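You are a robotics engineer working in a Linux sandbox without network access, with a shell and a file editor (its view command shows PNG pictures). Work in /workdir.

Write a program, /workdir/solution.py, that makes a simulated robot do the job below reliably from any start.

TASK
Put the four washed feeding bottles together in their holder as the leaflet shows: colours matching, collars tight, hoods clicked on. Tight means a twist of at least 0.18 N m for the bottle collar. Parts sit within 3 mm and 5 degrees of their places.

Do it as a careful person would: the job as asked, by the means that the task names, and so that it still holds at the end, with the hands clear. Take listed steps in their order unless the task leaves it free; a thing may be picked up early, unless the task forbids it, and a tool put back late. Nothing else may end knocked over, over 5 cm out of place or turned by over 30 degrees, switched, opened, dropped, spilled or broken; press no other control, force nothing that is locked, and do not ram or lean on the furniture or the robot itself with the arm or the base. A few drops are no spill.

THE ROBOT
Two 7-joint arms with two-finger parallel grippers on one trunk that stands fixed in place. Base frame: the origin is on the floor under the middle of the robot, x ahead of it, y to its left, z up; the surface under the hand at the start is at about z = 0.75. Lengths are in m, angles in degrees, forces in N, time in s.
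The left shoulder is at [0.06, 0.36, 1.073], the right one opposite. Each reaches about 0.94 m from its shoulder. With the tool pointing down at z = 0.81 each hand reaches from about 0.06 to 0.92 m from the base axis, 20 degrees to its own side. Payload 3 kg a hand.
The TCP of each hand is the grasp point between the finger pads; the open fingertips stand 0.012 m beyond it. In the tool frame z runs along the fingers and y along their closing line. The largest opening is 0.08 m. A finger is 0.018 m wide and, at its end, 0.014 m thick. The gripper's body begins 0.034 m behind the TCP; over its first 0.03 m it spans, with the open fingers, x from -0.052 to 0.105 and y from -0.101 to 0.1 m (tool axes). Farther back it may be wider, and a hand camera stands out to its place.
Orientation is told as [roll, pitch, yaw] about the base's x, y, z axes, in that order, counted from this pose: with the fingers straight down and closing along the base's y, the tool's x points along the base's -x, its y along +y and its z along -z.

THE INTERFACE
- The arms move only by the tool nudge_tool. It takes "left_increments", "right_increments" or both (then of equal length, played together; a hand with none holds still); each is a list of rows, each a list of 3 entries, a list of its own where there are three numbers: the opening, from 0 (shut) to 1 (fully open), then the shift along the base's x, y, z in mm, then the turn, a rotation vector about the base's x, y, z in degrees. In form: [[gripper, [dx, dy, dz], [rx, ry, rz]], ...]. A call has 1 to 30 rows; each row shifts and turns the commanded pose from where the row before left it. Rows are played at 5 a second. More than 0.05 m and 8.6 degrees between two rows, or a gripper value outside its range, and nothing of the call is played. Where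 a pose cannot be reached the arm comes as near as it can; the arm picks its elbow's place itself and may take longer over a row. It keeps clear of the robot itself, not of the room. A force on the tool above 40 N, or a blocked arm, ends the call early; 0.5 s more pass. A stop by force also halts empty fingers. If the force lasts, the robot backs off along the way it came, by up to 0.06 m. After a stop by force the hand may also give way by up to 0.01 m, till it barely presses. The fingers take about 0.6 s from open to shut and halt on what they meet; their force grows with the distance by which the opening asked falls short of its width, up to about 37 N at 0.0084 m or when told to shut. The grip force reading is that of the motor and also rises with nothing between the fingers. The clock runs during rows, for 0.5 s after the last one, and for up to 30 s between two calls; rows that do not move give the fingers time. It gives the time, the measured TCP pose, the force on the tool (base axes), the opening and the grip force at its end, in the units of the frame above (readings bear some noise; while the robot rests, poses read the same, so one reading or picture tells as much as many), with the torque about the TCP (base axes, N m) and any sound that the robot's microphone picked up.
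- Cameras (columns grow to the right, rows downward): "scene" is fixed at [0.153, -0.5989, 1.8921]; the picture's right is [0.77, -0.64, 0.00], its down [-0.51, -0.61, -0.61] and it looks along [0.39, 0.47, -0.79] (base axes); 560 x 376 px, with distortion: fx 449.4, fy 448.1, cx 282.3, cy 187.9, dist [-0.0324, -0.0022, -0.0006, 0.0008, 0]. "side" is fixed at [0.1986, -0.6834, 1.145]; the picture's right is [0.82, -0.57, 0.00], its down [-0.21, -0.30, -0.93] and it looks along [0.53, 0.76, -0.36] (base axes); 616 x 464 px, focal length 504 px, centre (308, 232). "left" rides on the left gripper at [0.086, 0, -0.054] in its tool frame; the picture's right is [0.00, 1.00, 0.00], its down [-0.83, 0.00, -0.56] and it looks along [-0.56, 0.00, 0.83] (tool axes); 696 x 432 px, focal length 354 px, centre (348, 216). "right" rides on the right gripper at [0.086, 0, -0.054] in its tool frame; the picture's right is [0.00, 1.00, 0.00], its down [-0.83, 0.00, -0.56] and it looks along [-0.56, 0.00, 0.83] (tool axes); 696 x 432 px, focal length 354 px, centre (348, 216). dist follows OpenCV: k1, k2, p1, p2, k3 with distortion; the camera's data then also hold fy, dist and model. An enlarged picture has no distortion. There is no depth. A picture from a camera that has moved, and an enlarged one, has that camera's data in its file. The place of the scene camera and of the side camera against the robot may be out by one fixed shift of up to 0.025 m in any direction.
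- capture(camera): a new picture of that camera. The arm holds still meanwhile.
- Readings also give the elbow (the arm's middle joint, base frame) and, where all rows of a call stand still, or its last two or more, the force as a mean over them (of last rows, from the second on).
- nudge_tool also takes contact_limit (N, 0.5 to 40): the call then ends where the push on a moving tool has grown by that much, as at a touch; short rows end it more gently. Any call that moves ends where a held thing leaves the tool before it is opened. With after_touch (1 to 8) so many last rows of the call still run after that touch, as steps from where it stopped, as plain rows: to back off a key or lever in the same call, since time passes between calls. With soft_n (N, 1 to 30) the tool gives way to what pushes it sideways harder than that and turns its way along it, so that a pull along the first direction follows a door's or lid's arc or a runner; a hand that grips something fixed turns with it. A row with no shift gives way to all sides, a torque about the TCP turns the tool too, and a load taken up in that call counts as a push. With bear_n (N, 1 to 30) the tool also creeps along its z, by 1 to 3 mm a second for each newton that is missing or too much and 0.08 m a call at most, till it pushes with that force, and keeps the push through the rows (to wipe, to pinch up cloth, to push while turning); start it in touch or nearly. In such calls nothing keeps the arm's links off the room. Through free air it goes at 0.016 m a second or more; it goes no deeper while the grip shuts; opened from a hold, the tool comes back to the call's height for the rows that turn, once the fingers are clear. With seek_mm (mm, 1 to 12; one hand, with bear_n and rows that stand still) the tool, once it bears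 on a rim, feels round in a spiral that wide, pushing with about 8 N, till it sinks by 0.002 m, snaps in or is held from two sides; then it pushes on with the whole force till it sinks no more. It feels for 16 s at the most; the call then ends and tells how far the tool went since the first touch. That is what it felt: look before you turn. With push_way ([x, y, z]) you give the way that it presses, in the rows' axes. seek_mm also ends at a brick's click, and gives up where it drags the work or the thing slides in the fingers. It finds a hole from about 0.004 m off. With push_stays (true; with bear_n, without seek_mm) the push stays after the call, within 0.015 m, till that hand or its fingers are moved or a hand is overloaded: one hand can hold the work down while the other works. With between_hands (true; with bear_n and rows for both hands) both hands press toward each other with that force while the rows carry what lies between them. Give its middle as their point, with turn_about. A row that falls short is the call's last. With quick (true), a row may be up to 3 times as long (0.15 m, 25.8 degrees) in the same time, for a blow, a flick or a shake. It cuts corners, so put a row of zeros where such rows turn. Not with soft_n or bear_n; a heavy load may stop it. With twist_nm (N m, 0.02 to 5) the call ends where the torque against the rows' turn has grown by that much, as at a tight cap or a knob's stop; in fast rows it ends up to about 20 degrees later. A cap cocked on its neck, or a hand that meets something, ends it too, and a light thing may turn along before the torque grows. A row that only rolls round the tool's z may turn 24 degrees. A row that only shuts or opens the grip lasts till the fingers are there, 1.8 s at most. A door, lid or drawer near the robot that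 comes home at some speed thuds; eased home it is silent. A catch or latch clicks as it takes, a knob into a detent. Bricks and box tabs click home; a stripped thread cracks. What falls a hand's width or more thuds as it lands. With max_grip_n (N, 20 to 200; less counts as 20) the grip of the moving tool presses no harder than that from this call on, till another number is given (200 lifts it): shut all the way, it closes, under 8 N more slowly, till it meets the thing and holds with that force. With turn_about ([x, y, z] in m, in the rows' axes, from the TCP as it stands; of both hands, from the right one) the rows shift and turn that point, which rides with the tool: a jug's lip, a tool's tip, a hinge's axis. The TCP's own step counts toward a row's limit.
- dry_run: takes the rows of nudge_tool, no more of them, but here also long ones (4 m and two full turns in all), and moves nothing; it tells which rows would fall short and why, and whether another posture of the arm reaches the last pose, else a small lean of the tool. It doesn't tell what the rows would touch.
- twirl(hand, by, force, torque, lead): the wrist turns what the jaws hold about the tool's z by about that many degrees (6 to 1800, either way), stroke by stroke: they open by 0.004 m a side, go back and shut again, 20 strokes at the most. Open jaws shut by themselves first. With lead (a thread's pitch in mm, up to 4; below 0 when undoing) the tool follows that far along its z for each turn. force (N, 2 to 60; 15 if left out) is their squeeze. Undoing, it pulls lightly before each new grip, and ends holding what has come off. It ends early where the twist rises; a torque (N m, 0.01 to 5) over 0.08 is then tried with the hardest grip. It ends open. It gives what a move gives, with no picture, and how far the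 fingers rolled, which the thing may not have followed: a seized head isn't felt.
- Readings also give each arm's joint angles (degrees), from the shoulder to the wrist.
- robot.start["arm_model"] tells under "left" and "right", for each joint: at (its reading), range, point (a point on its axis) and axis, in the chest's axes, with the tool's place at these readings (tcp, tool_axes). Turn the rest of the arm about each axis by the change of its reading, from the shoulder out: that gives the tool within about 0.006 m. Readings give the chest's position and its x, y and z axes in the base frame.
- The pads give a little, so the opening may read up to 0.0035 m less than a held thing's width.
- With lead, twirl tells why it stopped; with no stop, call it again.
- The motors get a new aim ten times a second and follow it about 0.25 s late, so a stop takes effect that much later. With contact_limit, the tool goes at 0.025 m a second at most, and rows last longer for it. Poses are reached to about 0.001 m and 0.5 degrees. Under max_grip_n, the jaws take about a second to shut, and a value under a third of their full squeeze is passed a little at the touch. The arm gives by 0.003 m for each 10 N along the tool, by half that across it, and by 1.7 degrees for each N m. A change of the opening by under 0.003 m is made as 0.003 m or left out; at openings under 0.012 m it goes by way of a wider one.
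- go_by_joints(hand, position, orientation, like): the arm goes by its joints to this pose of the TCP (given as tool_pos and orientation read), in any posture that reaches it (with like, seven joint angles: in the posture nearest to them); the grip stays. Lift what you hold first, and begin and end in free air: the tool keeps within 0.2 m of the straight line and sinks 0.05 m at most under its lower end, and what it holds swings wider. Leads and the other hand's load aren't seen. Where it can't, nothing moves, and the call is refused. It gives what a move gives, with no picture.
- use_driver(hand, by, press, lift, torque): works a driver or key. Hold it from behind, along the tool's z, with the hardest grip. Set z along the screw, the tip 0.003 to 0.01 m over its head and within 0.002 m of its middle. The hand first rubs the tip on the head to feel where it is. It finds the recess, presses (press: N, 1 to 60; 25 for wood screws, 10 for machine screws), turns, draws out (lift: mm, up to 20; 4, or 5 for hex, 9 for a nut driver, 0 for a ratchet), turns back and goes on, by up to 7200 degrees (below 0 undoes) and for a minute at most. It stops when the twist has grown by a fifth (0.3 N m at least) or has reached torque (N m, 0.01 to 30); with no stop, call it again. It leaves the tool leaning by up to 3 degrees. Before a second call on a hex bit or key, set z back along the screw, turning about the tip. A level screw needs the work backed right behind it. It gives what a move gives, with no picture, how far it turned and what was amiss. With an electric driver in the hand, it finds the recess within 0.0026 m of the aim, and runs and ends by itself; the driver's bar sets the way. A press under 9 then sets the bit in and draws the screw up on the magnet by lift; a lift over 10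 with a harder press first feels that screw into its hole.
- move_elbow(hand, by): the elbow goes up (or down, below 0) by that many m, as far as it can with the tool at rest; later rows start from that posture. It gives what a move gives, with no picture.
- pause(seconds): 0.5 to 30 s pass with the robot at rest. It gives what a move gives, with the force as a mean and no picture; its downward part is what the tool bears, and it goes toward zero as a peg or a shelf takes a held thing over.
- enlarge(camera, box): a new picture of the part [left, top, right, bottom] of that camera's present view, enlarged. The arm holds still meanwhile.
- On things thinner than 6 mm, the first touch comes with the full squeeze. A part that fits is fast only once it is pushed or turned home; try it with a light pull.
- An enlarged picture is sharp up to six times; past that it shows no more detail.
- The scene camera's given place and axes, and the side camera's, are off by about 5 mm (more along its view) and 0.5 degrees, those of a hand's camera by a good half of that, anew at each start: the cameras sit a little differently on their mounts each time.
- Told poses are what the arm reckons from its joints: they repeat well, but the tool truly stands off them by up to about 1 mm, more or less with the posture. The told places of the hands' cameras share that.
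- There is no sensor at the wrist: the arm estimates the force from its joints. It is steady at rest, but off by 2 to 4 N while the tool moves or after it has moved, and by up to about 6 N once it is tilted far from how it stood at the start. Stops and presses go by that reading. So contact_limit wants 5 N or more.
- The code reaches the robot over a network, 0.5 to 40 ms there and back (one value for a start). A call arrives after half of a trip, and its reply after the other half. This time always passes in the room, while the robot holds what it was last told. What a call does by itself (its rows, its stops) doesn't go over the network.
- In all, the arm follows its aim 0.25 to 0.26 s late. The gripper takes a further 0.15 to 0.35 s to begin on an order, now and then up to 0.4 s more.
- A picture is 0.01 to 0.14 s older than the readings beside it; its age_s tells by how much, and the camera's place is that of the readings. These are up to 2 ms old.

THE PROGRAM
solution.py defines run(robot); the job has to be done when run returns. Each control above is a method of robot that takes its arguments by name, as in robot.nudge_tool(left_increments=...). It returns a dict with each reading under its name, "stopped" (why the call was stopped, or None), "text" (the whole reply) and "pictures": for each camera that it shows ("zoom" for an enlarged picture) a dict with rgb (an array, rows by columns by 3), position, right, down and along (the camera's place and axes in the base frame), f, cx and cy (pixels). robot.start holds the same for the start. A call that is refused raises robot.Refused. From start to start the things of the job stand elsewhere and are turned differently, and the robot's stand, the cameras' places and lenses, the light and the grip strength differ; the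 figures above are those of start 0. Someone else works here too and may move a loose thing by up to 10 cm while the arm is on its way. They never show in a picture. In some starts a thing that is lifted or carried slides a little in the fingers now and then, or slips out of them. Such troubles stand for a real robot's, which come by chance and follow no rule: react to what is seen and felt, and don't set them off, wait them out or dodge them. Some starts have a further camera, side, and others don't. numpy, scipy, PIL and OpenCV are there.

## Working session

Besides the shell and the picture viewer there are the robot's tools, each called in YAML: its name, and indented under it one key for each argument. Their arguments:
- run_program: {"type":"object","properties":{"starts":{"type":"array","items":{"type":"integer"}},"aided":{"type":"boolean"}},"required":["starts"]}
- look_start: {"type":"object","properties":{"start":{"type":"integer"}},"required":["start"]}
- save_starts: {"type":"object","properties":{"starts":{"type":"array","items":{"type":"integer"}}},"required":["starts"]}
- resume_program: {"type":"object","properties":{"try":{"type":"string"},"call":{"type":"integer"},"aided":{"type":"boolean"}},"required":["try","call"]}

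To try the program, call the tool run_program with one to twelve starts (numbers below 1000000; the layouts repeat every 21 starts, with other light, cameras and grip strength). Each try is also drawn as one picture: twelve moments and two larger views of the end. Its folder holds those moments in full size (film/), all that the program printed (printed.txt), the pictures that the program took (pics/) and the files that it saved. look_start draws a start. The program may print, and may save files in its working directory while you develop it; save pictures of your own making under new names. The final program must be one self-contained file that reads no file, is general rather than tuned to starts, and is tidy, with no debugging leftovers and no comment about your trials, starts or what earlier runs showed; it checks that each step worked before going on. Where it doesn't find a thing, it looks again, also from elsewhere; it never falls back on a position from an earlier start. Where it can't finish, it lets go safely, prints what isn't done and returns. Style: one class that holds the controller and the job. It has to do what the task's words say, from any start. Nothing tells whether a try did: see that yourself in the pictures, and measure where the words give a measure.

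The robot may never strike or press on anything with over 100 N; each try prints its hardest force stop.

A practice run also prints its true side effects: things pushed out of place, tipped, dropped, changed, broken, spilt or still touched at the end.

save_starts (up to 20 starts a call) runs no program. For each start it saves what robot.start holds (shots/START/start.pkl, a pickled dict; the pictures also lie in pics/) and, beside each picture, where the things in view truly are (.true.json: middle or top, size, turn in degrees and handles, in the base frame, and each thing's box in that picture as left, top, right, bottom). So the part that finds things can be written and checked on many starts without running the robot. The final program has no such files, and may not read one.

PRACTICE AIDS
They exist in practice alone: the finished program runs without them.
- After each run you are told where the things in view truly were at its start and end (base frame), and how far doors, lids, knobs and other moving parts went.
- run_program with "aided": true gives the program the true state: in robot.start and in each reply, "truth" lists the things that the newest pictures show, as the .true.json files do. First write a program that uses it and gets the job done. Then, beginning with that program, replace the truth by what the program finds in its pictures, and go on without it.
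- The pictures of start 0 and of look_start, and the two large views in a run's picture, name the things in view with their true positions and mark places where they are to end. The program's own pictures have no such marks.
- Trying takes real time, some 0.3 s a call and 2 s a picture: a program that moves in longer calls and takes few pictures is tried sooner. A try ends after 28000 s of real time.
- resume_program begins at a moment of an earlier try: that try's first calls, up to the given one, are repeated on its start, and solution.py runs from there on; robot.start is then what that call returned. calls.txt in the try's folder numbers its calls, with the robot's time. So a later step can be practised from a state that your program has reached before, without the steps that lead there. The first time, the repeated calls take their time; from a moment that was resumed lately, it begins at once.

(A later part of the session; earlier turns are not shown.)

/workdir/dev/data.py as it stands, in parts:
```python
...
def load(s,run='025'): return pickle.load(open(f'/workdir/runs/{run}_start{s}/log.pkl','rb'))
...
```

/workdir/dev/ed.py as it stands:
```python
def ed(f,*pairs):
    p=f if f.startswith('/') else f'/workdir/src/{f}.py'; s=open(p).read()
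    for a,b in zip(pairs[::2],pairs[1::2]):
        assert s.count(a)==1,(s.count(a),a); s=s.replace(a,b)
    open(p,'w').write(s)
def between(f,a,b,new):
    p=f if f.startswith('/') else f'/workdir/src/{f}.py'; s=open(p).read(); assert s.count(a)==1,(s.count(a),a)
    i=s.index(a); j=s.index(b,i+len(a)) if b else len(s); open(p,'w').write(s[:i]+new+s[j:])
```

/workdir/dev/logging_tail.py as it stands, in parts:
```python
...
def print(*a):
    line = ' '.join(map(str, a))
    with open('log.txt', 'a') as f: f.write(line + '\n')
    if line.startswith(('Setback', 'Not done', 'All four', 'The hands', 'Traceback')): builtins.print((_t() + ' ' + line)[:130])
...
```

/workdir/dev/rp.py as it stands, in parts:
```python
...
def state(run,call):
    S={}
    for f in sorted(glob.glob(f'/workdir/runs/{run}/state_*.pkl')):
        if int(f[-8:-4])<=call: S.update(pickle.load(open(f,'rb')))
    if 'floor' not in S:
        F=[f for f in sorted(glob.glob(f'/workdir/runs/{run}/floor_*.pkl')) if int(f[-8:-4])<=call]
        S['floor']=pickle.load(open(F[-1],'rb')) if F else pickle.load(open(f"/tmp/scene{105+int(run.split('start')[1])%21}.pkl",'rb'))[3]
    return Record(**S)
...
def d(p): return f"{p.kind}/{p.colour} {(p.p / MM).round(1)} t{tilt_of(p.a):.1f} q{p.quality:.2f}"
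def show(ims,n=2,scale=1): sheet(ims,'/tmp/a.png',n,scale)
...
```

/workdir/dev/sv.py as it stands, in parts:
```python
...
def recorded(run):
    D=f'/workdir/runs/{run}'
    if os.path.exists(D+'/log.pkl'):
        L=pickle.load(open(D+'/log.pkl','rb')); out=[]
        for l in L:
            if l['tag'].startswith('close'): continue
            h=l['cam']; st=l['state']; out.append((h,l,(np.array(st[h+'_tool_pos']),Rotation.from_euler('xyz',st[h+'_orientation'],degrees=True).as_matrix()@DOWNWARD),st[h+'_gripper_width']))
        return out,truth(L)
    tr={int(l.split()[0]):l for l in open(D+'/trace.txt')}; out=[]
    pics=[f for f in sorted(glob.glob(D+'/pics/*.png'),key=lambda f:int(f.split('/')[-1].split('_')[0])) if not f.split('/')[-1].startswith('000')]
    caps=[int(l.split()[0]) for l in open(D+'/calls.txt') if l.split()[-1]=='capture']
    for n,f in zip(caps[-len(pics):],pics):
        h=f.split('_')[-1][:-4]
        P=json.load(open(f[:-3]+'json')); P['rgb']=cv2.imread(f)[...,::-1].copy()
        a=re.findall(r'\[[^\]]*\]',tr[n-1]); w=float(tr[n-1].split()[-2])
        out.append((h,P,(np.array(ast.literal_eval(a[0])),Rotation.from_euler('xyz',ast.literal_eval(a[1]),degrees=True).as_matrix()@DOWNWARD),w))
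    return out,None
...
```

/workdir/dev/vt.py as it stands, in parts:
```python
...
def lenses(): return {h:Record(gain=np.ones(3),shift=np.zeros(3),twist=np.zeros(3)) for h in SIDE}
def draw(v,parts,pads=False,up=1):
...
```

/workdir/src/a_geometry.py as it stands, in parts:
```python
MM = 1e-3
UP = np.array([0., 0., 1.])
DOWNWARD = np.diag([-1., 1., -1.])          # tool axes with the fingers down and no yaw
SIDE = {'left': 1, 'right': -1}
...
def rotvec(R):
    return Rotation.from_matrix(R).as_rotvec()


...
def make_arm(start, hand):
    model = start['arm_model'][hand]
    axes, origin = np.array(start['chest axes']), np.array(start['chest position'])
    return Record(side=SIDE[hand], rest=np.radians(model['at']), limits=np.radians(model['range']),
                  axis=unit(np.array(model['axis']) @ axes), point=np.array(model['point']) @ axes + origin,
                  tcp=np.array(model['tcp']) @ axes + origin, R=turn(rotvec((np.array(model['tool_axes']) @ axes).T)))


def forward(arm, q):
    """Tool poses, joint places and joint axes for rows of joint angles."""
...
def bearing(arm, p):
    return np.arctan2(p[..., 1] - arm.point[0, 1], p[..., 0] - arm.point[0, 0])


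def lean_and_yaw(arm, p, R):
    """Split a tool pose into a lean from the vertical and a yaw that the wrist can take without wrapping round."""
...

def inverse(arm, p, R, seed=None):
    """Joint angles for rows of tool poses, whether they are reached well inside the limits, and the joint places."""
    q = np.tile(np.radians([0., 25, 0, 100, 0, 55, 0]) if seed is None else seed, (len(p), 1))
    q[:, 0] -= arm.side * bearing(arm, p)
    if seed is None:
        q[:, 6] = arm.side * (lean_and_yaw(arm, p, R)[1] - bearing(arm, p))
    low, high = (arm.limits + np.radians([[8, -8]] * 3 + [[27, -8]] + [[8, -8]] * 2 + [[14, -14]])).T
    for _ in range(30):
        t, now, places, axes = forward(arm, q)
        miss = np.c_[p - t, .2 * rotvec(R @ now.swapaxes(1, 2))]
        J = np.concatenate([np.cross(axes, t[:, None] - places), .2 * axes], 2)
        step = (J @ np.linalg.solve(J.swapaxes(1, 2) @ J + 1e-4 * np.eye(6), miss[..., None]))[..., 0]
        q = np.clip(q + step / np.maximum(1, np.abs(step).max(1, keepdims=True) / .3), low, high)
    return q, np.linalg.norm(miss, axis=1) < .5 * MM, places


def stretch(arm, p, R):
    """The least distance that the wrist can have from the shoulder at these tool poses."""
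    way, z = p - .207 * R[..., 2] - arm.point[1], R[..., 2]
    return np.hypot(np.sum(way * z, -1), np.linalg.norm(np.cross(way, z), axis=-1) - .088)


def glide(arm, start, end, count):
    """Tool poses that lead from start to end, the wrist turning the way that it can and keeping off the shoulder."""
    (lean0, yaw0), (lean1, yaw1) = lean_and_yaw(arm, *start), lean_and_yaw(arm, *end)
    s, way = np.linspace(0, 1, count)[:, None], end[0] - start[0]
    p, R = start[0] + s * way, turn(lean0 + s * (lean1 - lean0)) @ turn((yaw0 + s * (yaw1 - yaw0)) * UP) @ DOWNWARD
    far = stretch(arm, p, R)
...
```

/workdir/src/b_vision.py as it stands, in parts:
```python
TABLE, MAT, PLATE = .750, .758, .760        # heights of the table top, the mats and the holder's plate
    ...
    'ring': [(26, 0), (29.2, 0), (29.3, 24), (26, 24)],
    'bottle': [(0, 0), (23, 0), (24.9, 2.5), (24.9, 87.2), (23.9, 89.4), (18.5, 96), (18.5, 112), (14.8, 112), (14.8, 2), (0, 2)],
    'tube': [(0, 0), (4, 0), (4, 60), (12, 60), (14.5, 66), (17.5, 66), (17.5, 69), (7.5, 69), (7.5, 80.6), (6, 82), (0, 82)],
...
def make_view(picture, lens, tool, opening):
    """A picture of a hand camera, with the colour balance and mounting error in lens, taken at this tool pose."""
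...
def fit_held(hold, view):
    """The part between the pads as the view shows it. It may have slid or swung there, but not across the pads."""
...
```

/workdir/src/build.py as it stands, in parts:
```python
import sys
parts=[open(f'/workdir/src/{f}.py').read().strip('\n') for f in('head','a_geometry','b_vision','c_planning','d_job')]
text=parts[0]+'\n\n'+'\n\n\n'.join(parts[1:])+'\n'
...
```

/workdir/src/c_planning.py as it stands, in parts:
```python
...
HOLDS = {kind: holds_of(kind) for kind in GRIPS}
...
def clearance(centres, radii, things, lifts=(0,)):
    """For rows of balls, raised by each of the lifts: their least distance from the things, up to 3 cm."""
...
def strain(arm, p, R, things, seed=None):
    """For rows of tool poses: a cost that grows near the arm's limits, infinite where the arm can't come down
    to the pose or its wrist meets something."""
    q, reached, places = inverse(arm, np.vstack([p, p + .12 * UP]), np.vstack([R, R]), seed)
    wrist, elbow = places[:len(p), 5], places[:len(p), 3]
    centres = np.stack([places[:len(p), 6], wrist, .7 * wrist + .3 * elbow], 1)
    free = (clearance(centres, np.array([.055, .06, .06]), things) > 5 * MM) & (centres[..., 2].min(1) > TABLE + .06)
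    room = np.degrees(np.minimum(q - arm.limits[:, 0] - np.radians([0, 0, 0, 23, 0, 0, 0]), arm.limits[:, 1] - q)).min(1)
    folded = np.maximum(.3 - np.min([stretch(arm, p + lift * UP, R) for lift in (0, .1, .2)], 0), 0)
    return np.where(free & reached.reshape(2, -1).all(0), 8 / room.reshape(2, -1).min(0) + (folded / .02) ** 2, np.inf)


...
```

View /tmp/b.png

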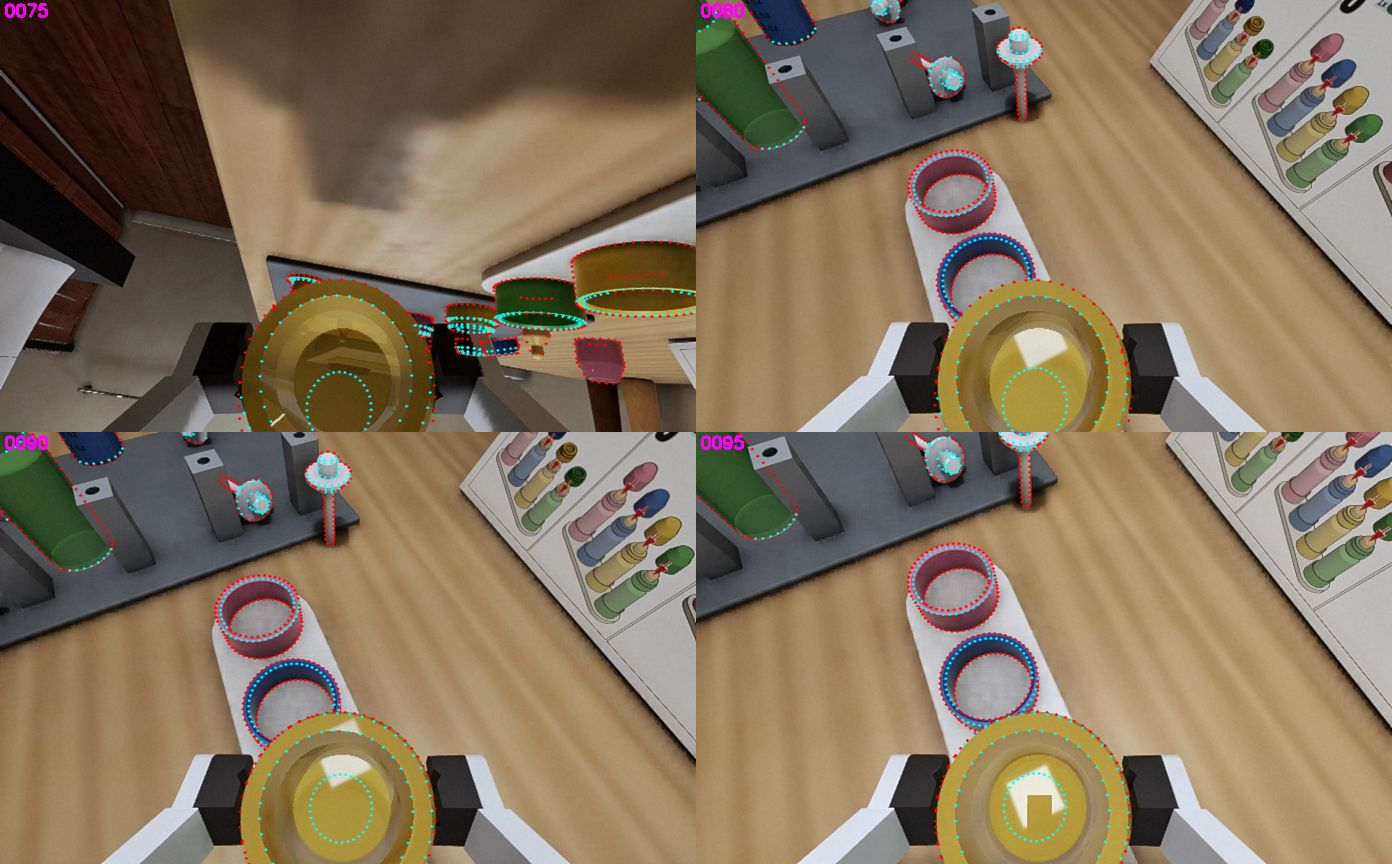

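View /workdir/runs/032_start231/film.png

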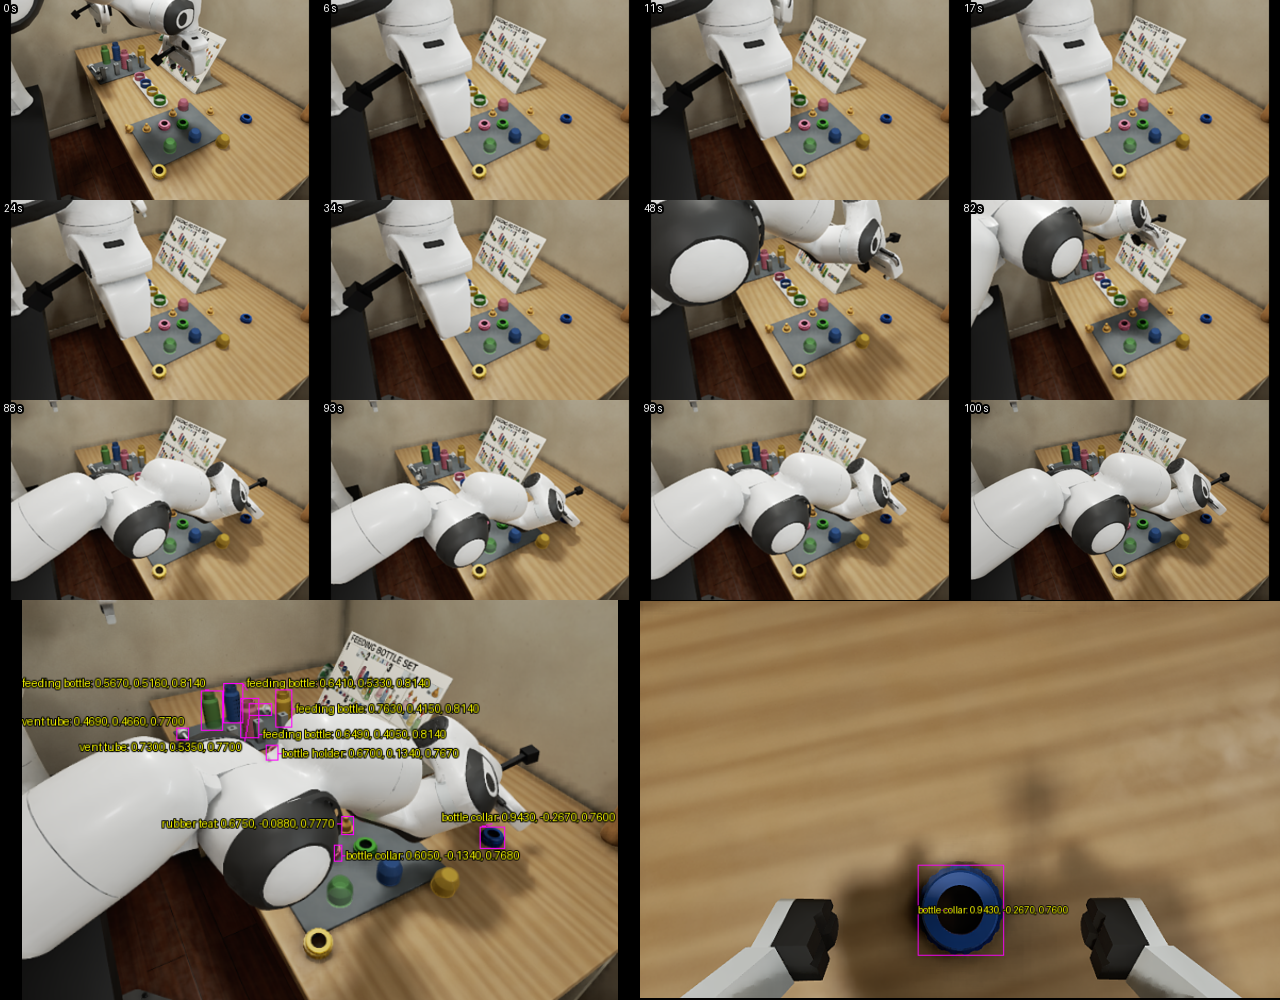

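```bash
cd /workdir; cat > /tmp/t6.py <<'E'
from rp import *
np.set_printoptions(precision=3,suppress=True,linewidth=160)
st=pickle.load(open('/workdir/shots/0/start.pkl','rb'))
for h in SIDE:
    a=make_arm(st,h); print(h,np.degrees(a.limits).round().tolist()); print(np.c_[a.axis,a.point])
a=make_arm(st,'right'); t,R,P,A=forward(a,np.radians([[4.4, 81.0, 1.0, 41.6, -53.4, 17.9, -114.5]])); print(t,np.c_[P[0],A[0]])
S=state('032_start231',38)
for p in S.loose:
    if p.p[1]<0: print(d(p))
E
./py /tmp/t6.py; python3 - <<'E'
import cv2,glob,numpy as np
F=sorted(glob.glob('/workdir/runs/032_start246/film/*.png'))
ims=[cv2.imread(F[i]) for i in (5,7,9,10)]; print(ims[0].shape)
cv2.imwrite('/tmp/b.png',np.vstack([np.hstack(ims[:2]),np.hstack(ims[2:])]))
E
```

```text
left [[-164.0, 164.0], [-99.0, 99.0], [-164.0, 164.0], [6.0, 174.0], [-164.0, 164.0], [-33.0, 179.0], [-209.0, 119.0]]
[[ 0.     0.    -1.     0.06   0.36   1.073]
 [ 0.076  0.997  0.     0.06   0.36   1.073]
 [ 0.517 -0.04  -0.855 -0.104  0.373  1.343]
 [ 0.137  0.99   0.037 -0.034  0.361  1.386]
 [-0.866  0.102  0.489  0.338  0.314  1.27 ]
 [ 0.117  0.993  0.     0.338  0.314  1.27 ]
 [ 0.     0.     1.     0.426  0.304  1.163]]
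right [[-164.0, 164.0], [-99.0, 99.0], [-164.0, 164.0], [6.0, 174.0], [-164.0, 164.0], [-33.0, 179.0], [-209.0, 119.0]]
[[ 0.     0.     1.     0.06  -0.36   1.073]
 [-0.37   0.929  0.     0.06  -0.36   1.073]
 [ 0.098  0.039  0.994  0.091 -0.348  1.387]
 [-0.455  0.891  0.01   0.164 -0.31   1.378]
 [ 0.726  0.377 -0.574  0.486 -0.144  1.226]
 [-0.461  0.887 -0.     0.486 -0.144  1.226]
 [ 0.001  0.    -1.     0.564 -0.104  1.119]]
[[ 0.944 -0.268  0.793]] [[ 0.06  -0.36   1.073  0.     0.     1.   ]
 [ 0.06  -0.36   1.073 -0.077  0.997  0.   ]
 [ 0.371 -0.336  1.122  0.985  0.076  0.156]
 [ 0.384 -0.333  1.041 -0.08   0.997  0.017]
 [ 0.751 -0.302  0.904  0.839  0.077 -0.539]
 [ 0.751 -0.302  0.904 -0.48   0.571 -0.666]
 [ 0.872 -0.25   0.86   0.719 -0.178 -0.671]]
hood/green [ 565.2 -243.2  757.9] t0.8 q0.76
hood/blue [ 674.9 -248.7  758.2] t0.4 q0.73
hood/pink [740.9 -71.1 757.9] t1.2 q0.69
hood/yellow [ 754.5 -316.8  753.9] t10.2 q0.67
teat/amber [675.  -88.6 758.9] t0.4 q0.60
teat/amber [ 533.1 -115.6  759.3] t1.9 q0.65
teat/amber [473.2 -79.5 758. ] t22.5 q0.53
collar/yellow [ 482.1 -309.2  755.3] t12.0 q0.54
teat/amber [ 835.3 -154.2  750.2] t1.1 q0.55
collar/green [ 674.9 -165.5  758.5] t0.4 q0.49
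collar/blue [ 943.2 -268.1  750.1] t0.4 q0.46
collar/pink [ 604.7 -134.7  759.1] t1.0 q0.46
(400, 640, 3)
```

View /tmp/b.png

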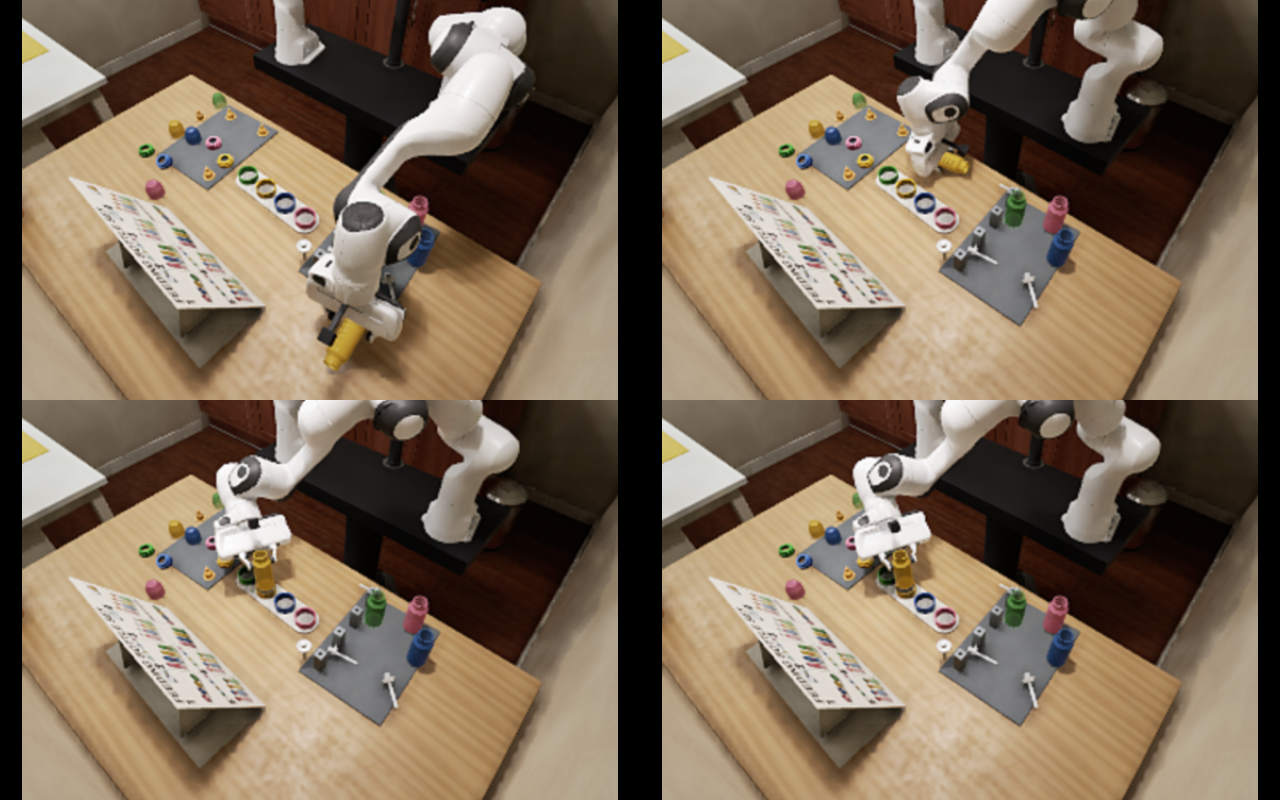

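```bash
cd /workdir; cat > /tmp/t6.py <<'E'
from rp import *
import re,ast
np.set_printoptions(precision=1,suppress=True,linewidth=160)
st=pickle.load(open('/workdir/shots/0/start.pkl','rb')); arms={h:make_arm(st,h) for h in SIDE}
D={h:[] for h in SIDE}
for f in glob.glob('/workdir/runs/0[23][0289]_*/trace.txt'):
    for l in open(f):
        if '|' in l: continue
        a=[ast.literal_eval(x) for x in re.findall(r'\[[^\]]*\]',l)]
        if len(a)<4 or a[0][2]>.93: continue
        h='left' if a[3][1]>0 else 'right'
        if not D[h] or np.linalg.norm(np.subtract(D[h][-1][0],a[0]))>.04: D[h].append((a[0],a[1],a[2],f))
def inverse2(arm,p,R,w,pull):
    q = np.tile(np.radians([0., 25, 0, 100, 0, 55, 0]), (len(p), 1)); q[:, 0] -= arm.side * bearing(arm, p)
    q[:, 6] = arm.side * (lean_and_yaw(arm, p, R)[1] - bearing(arm, p))
    low, high = (arm.limits + np.radians([[8, -8]] * 3 + [[27, -8]] + [[8, -8]] * 2 + [[14, -14]])).T
    W=np.array([1,1,w,1,1,1,1])
    for _ in range(30):
        t, now, places, axes = forward(arm, q)
        miss = np.c_[p - t, .2 * rotvec(R @ now.swapaxes(1, 2))]
        J = np.concatenate([np.cross(axes, t[:, None] - places), .2 * axes], 2)*W[:,None]
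        step = W*(J @ np.linalg.solve(J.swapaxes(1, 2) @ J + 1e-4 * np.eye(6), miss[..., None]))[..., 0]
        q = np.clip(q + step / np.maximum(1, np.abs(step).max(1, keepdims=True) / .3), low, high)
    return q, np.linalg.norm(miss, axis=1) < .5 * MM
for h in SIDE:
    p=np.array([x[0] for x in D[h]]); R=Rotation.from_euler('xyz',[x[1] for x in D[h]],degrees=True).as_matrix()@DOWNWARD; Q=np.array([x[2] for x in D[h]])
    print(h,len(p),'q3 pct',np.percentile(Q[:,2],[0,5,25,50,75,95,100]))
    for w in 1,.5,.3,.1,0:
        q,ok=inverse2(arms[h],p,R,w,0); e=np.abs(np.degrees(q)-Q); print(w,ok.mean()*100,'q3',np.percentile(e[:,2],[50,90,100]),'q5',np.percentile(e[:,4],[50,90,100]))
    for x in D[h]:
        if abs(x[2][2])>25: print('   ',x[3][14:26],x[0],x[1],x[2])
E
./py /tmp/t6.py | cut -c1-200 | head -70
```

```text
left 17 q3 pct [17.6 19.3 21.7 22.5 24.4 59.5 60.3]
1 100.0 q3 [27.8 41.3 42.5] q5 [21.8 34.7 38.9]
0.5 100.0 q3 [26.1 46.4 52.9] q5 [20.6 37.4 45. ]
0.3 100.0 q3 [24.7 51.7 57.2] q5 [20.6 38.5 47. ]
0.1 100.0 q3 [22.5 55.  59.9] q5 [20.6 39.2 48.1]
0 100.0 q3 [22.5 55.5 60.3] q5 [20.6 39.3 48.3]
    032_start246 [0.5107, 0.109, 0.8449] [-8.5, 15.0, -81.2] [5.3, 25.4, 25.9, 121.0, -20.8, 54.3, -34.6]
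    032_start246 [0.5015, 0.158, 0.8444] [-9.6, -29.7, -74.3] [-42.1, 27.5, 59.3, 143.9, 25.0, 17.1, -87.6]
    032_start246 [0.4977, 0.1588, 0.8045] [-9.3, -29.5, -74.1] [-36.6, 33.8, 52.9, 143.5, 22.6, 10.9, -88.5]
    032_start246 [0.4982, 0.1582, 0.8447] [-9.6, -29.6, -74.3] [-43.2, 27.7, 60.3, 144.6, 24.1, 16.6, -86.9]
right 15 q3 pct [ 1.   1.6  3.5 10.6 23.4 29.8 32.5]
1 100.0 q3 [23.7 26.6 29.6] q5 [22.8 39.2 42. ]
0.5 100.0 q3 [16.8 27.9 29.5] q5 [19.4 26.5 39.4]
0.3 100.0 q3 [10.7 27.7 31.1] q5 [14.2 21.9 41.4]
0.1 100.0 q3 [10.6 27.5 32.3] q5 [ 7.9 21.8 43. ]
0 100.0 q3 [10.6 27.5 32.5] q5 [ 7.8 21.7 43.2]
    030_start0/t [0.6748, 0.2423, 0.9207] [0.4, -30.3, 60.0] [23.7, 61.9, 32.5, 62.1, -27.2, 33.9, -7.6]
    030_start0/t [0.6753, -0.1641, 0.844] [0.2, 14.0, 29.8] [-2.6, 43.8, 25.7, 90.5, -22.1, 64.8, 1.2]
    030_start0/t [0.668, 0.0086, 0.8819] [-0.3, 14.4, 44.6] [14.4, 54.7, 28.7, 65.8, -26.1, 79.8, -1.3]
```

```bash
cd /workdir; cat > /tmp/e.py <<'E'
from ed import *
between('a_geometry','def inverse(','def stretch(','''def inverse(arm, p, R, seed=None):
    """Joint angles for rows of tool poses, and whether they are reached well inside the limits.
    The seed is the posture to keep near, its first angle counted from the tool's bearing."""
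    q = np.tile(np.radians([0., 25, 0, 100, 0, 55, 0]) if seed is None else seed, (len(p), 1))
    q[:, 0] -= arm.side * bearing(arm, p)
    if seed is None:
        q[:, 6] = arm.side * (lean_and_yaw(arm, p, R)[1] - bearing(arm, p))
    low, high = (arm.limits + np.radians([[8, -8]] * 3 + [[27, -8]] + [[8, -8]] * 2 + [[14, -14]])).T
    ease = np.array([1, 1, .3, 1, 1, 1, 1])
    for _ in range(30):
        t, now, places, axes = forward(arm, q)
        miss = np.c_[p - t, .2 * rotvec(R @ now.swapaxes(1, 2))]
        J = np.concatenate([np.cross(axes, t[:, None] - places), .2 * axes], 2) * ease[:, None]
        step = ease * (J @ np.linalg.solve(J.swapaxes(1, 2) @ J + 1e-4 * np.eye(6), miss[..., None]))[..., 0]
        q = np.clip(q + step / np.maximum(1, np.abs(step).max(1, keepdims=True) / .3), low, high)
    return q, np.linalg.norm(miss, axis=1) < .5 * MM


def forearm_balls(arm, q):
    """The wrist and the forearm, which bulges to one side of it, as balls: rows of centres, and the radii."""
    _, _, places, axes = forward(arm, q)
    centres = [places[:, 5] + aside * axes[:, 5] + back * arm.side * axes[:, 4]
               for aside, back in ((0, 0), (.08, 0), (.085, .09), (.02, .2))]
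    return np.stack([places[:, 6], *centres], 1), np.array([.055, .058, .055, .035, .065])


''')
between('c_planning','    q, reached, places = inverse(','    room = ','''    q, reached = inverse(arm, np.vstack([p, p + .12 * UP]), np.vstack([R, R]), seed)
    centres, radii = forearm_balls(arm, q[:len(p)])
    free = (clearance(centres, radii, things) > 5 * MM) & (np.min(centres[..., 2] - radii, 1) > MAT + 5 * MM)
''')
ed('b_vision',"""    'bottle': [(0, 0), (23, 0), (24.9, 2.5), (24.9, 87.2), (23.9, 89.4), (18.5, 96), (18.5, 112), (14.8, 112), (14.8, 2), (0, 2)],""",
"""    'bottle': [(0, 0), (23, 0), (24.9, 2.5), (24.9, 87.2), (23.9, 89.4), (18.5, 96), (18.5, 112), (14.8, 112), (14.8, 96),
               (22.9, 86), (22.9, 2), (0, 2)],""")
E
./py /tmp/e.py; cat > /tmp/t6.py <<'E'
from rp import *
run='032_start246'; S=state(run,38); S.lenses=S.lenses
V=pickle.load(open(f'/workdir/runs/{run}/views.pkl','rb')); print(sorted(V)[-12:])
E
./py /tmp/t6.py; grep -n "views.pkl" dev/logging_tail.py; cat runs/032_start246/calls.txt | grep capture | tail -12 | tr '\n' ';'; ls runs/032_start246/pics | tail -22 | tr '\n' ' '
```

```text
[5, 9, 12, 15, 18, 21, 26, 29, 32, 35, 38]
69:        pickle.dump(_J.views, open('views.pkl', 'wb'))
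32 44.7 s capture;35 48.7 s capture;38 51.6 s capture;44 95.2 s capture;52 106.5 s capture;57 113.3 s capture;67 126.0 s capture;75 137.4 s capture;80 144.2 s capture;90 169.7 s capture;95 173.9 s capture;104 202.0 s capture;042_right.json 042_right.png 045_right.json 045_right.png 053_left.json 053_left.png 063_left.json 063_left.png 069_left.json 069_left.png 081_left.json 081_left.png 090_left.json 090_left.png 096_left.json 096_left.png 107_left.json 107_left.png 113_left.json 113_left.png 123_left.json 123_left.png 
```

```bash
cd /workdir; cat > /tmp/t6.py <<'E'
from sv import *
run='032_start246'; S=state(run,38); rec,_=recorded(run); ims=[]
a=np.array([np.sin(np.radians(60)),0,-.5]); h=[h for h in HOLDS['bottle'] if np.allclose(h.a,a)][0]
for hand,P,tool,w in rec[-5:-1]:
    v=make_view(P,S.lenses[hand],tool,w); hold=Record(kind='bottle',colour='yellow',grip=h.grip,p=h.p,a=h.a)
    part=fit_held(hold,v); p,R=tool; print(((part.p-p)@R-h.p).round(4)/MM,np.degrees(np.cross(h.a,part.a@R)).round(1),part.quality); ims.append(draw(v,[part])[216:,174:522])
show(ims,4)
E
./py /tmp/t6.py; cp /tmp/a.png /tmp/b.png
(./py dev/svall.py 032_start232 032_start234 032_start235 032_start236 032_start246 > /tmp/o1 2>&1 & ./py dev/svall.py 032_start237 032_start238 032_start239 032_start240 > /tmp/o2 2>&1; wait); cat /tmp/o1 /tmp/o2
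```

```text
[1.2 0.7 0.4] [0.  0.1 0.1] 0.5808908128236585
[ 0.4  0.4 -0. ] [0.1 0.3 0.2] 0.6374264148402743
[2.1 0.4 1.1] [0.1 1.5 0.2] 0.6246988699081307
[2.3 0.4 1.3] [0.1 1.5 0.2] 0.5786229405054982
032_start232 L 1 cpu 30 blocks 4 wanted [] [] weak []
032_start234 L 3 cpu 30 blocks 4 wanted [] [] weak []
032_start235 L 4 cpu 31 blocks 4 wanted [] [] weak []
032_start236 L 5 cpu 30 blocks 4 wanted [] [] weak []
032_start246 L 15 cpu 39 blocks 4 wanted [] [] weak []
032_start237 L 6 cpu 33 blocks 4 wanted [] [] weak []
032_start238 L 7 cpu 30 blocks 4 wanted [] [] weak []
032_start239 L 8 cpu 31 blocks 4 wanted [] [] weak []
032_start240 L 9 cpu 31 blocks 4 wanted [] [] weak []
```

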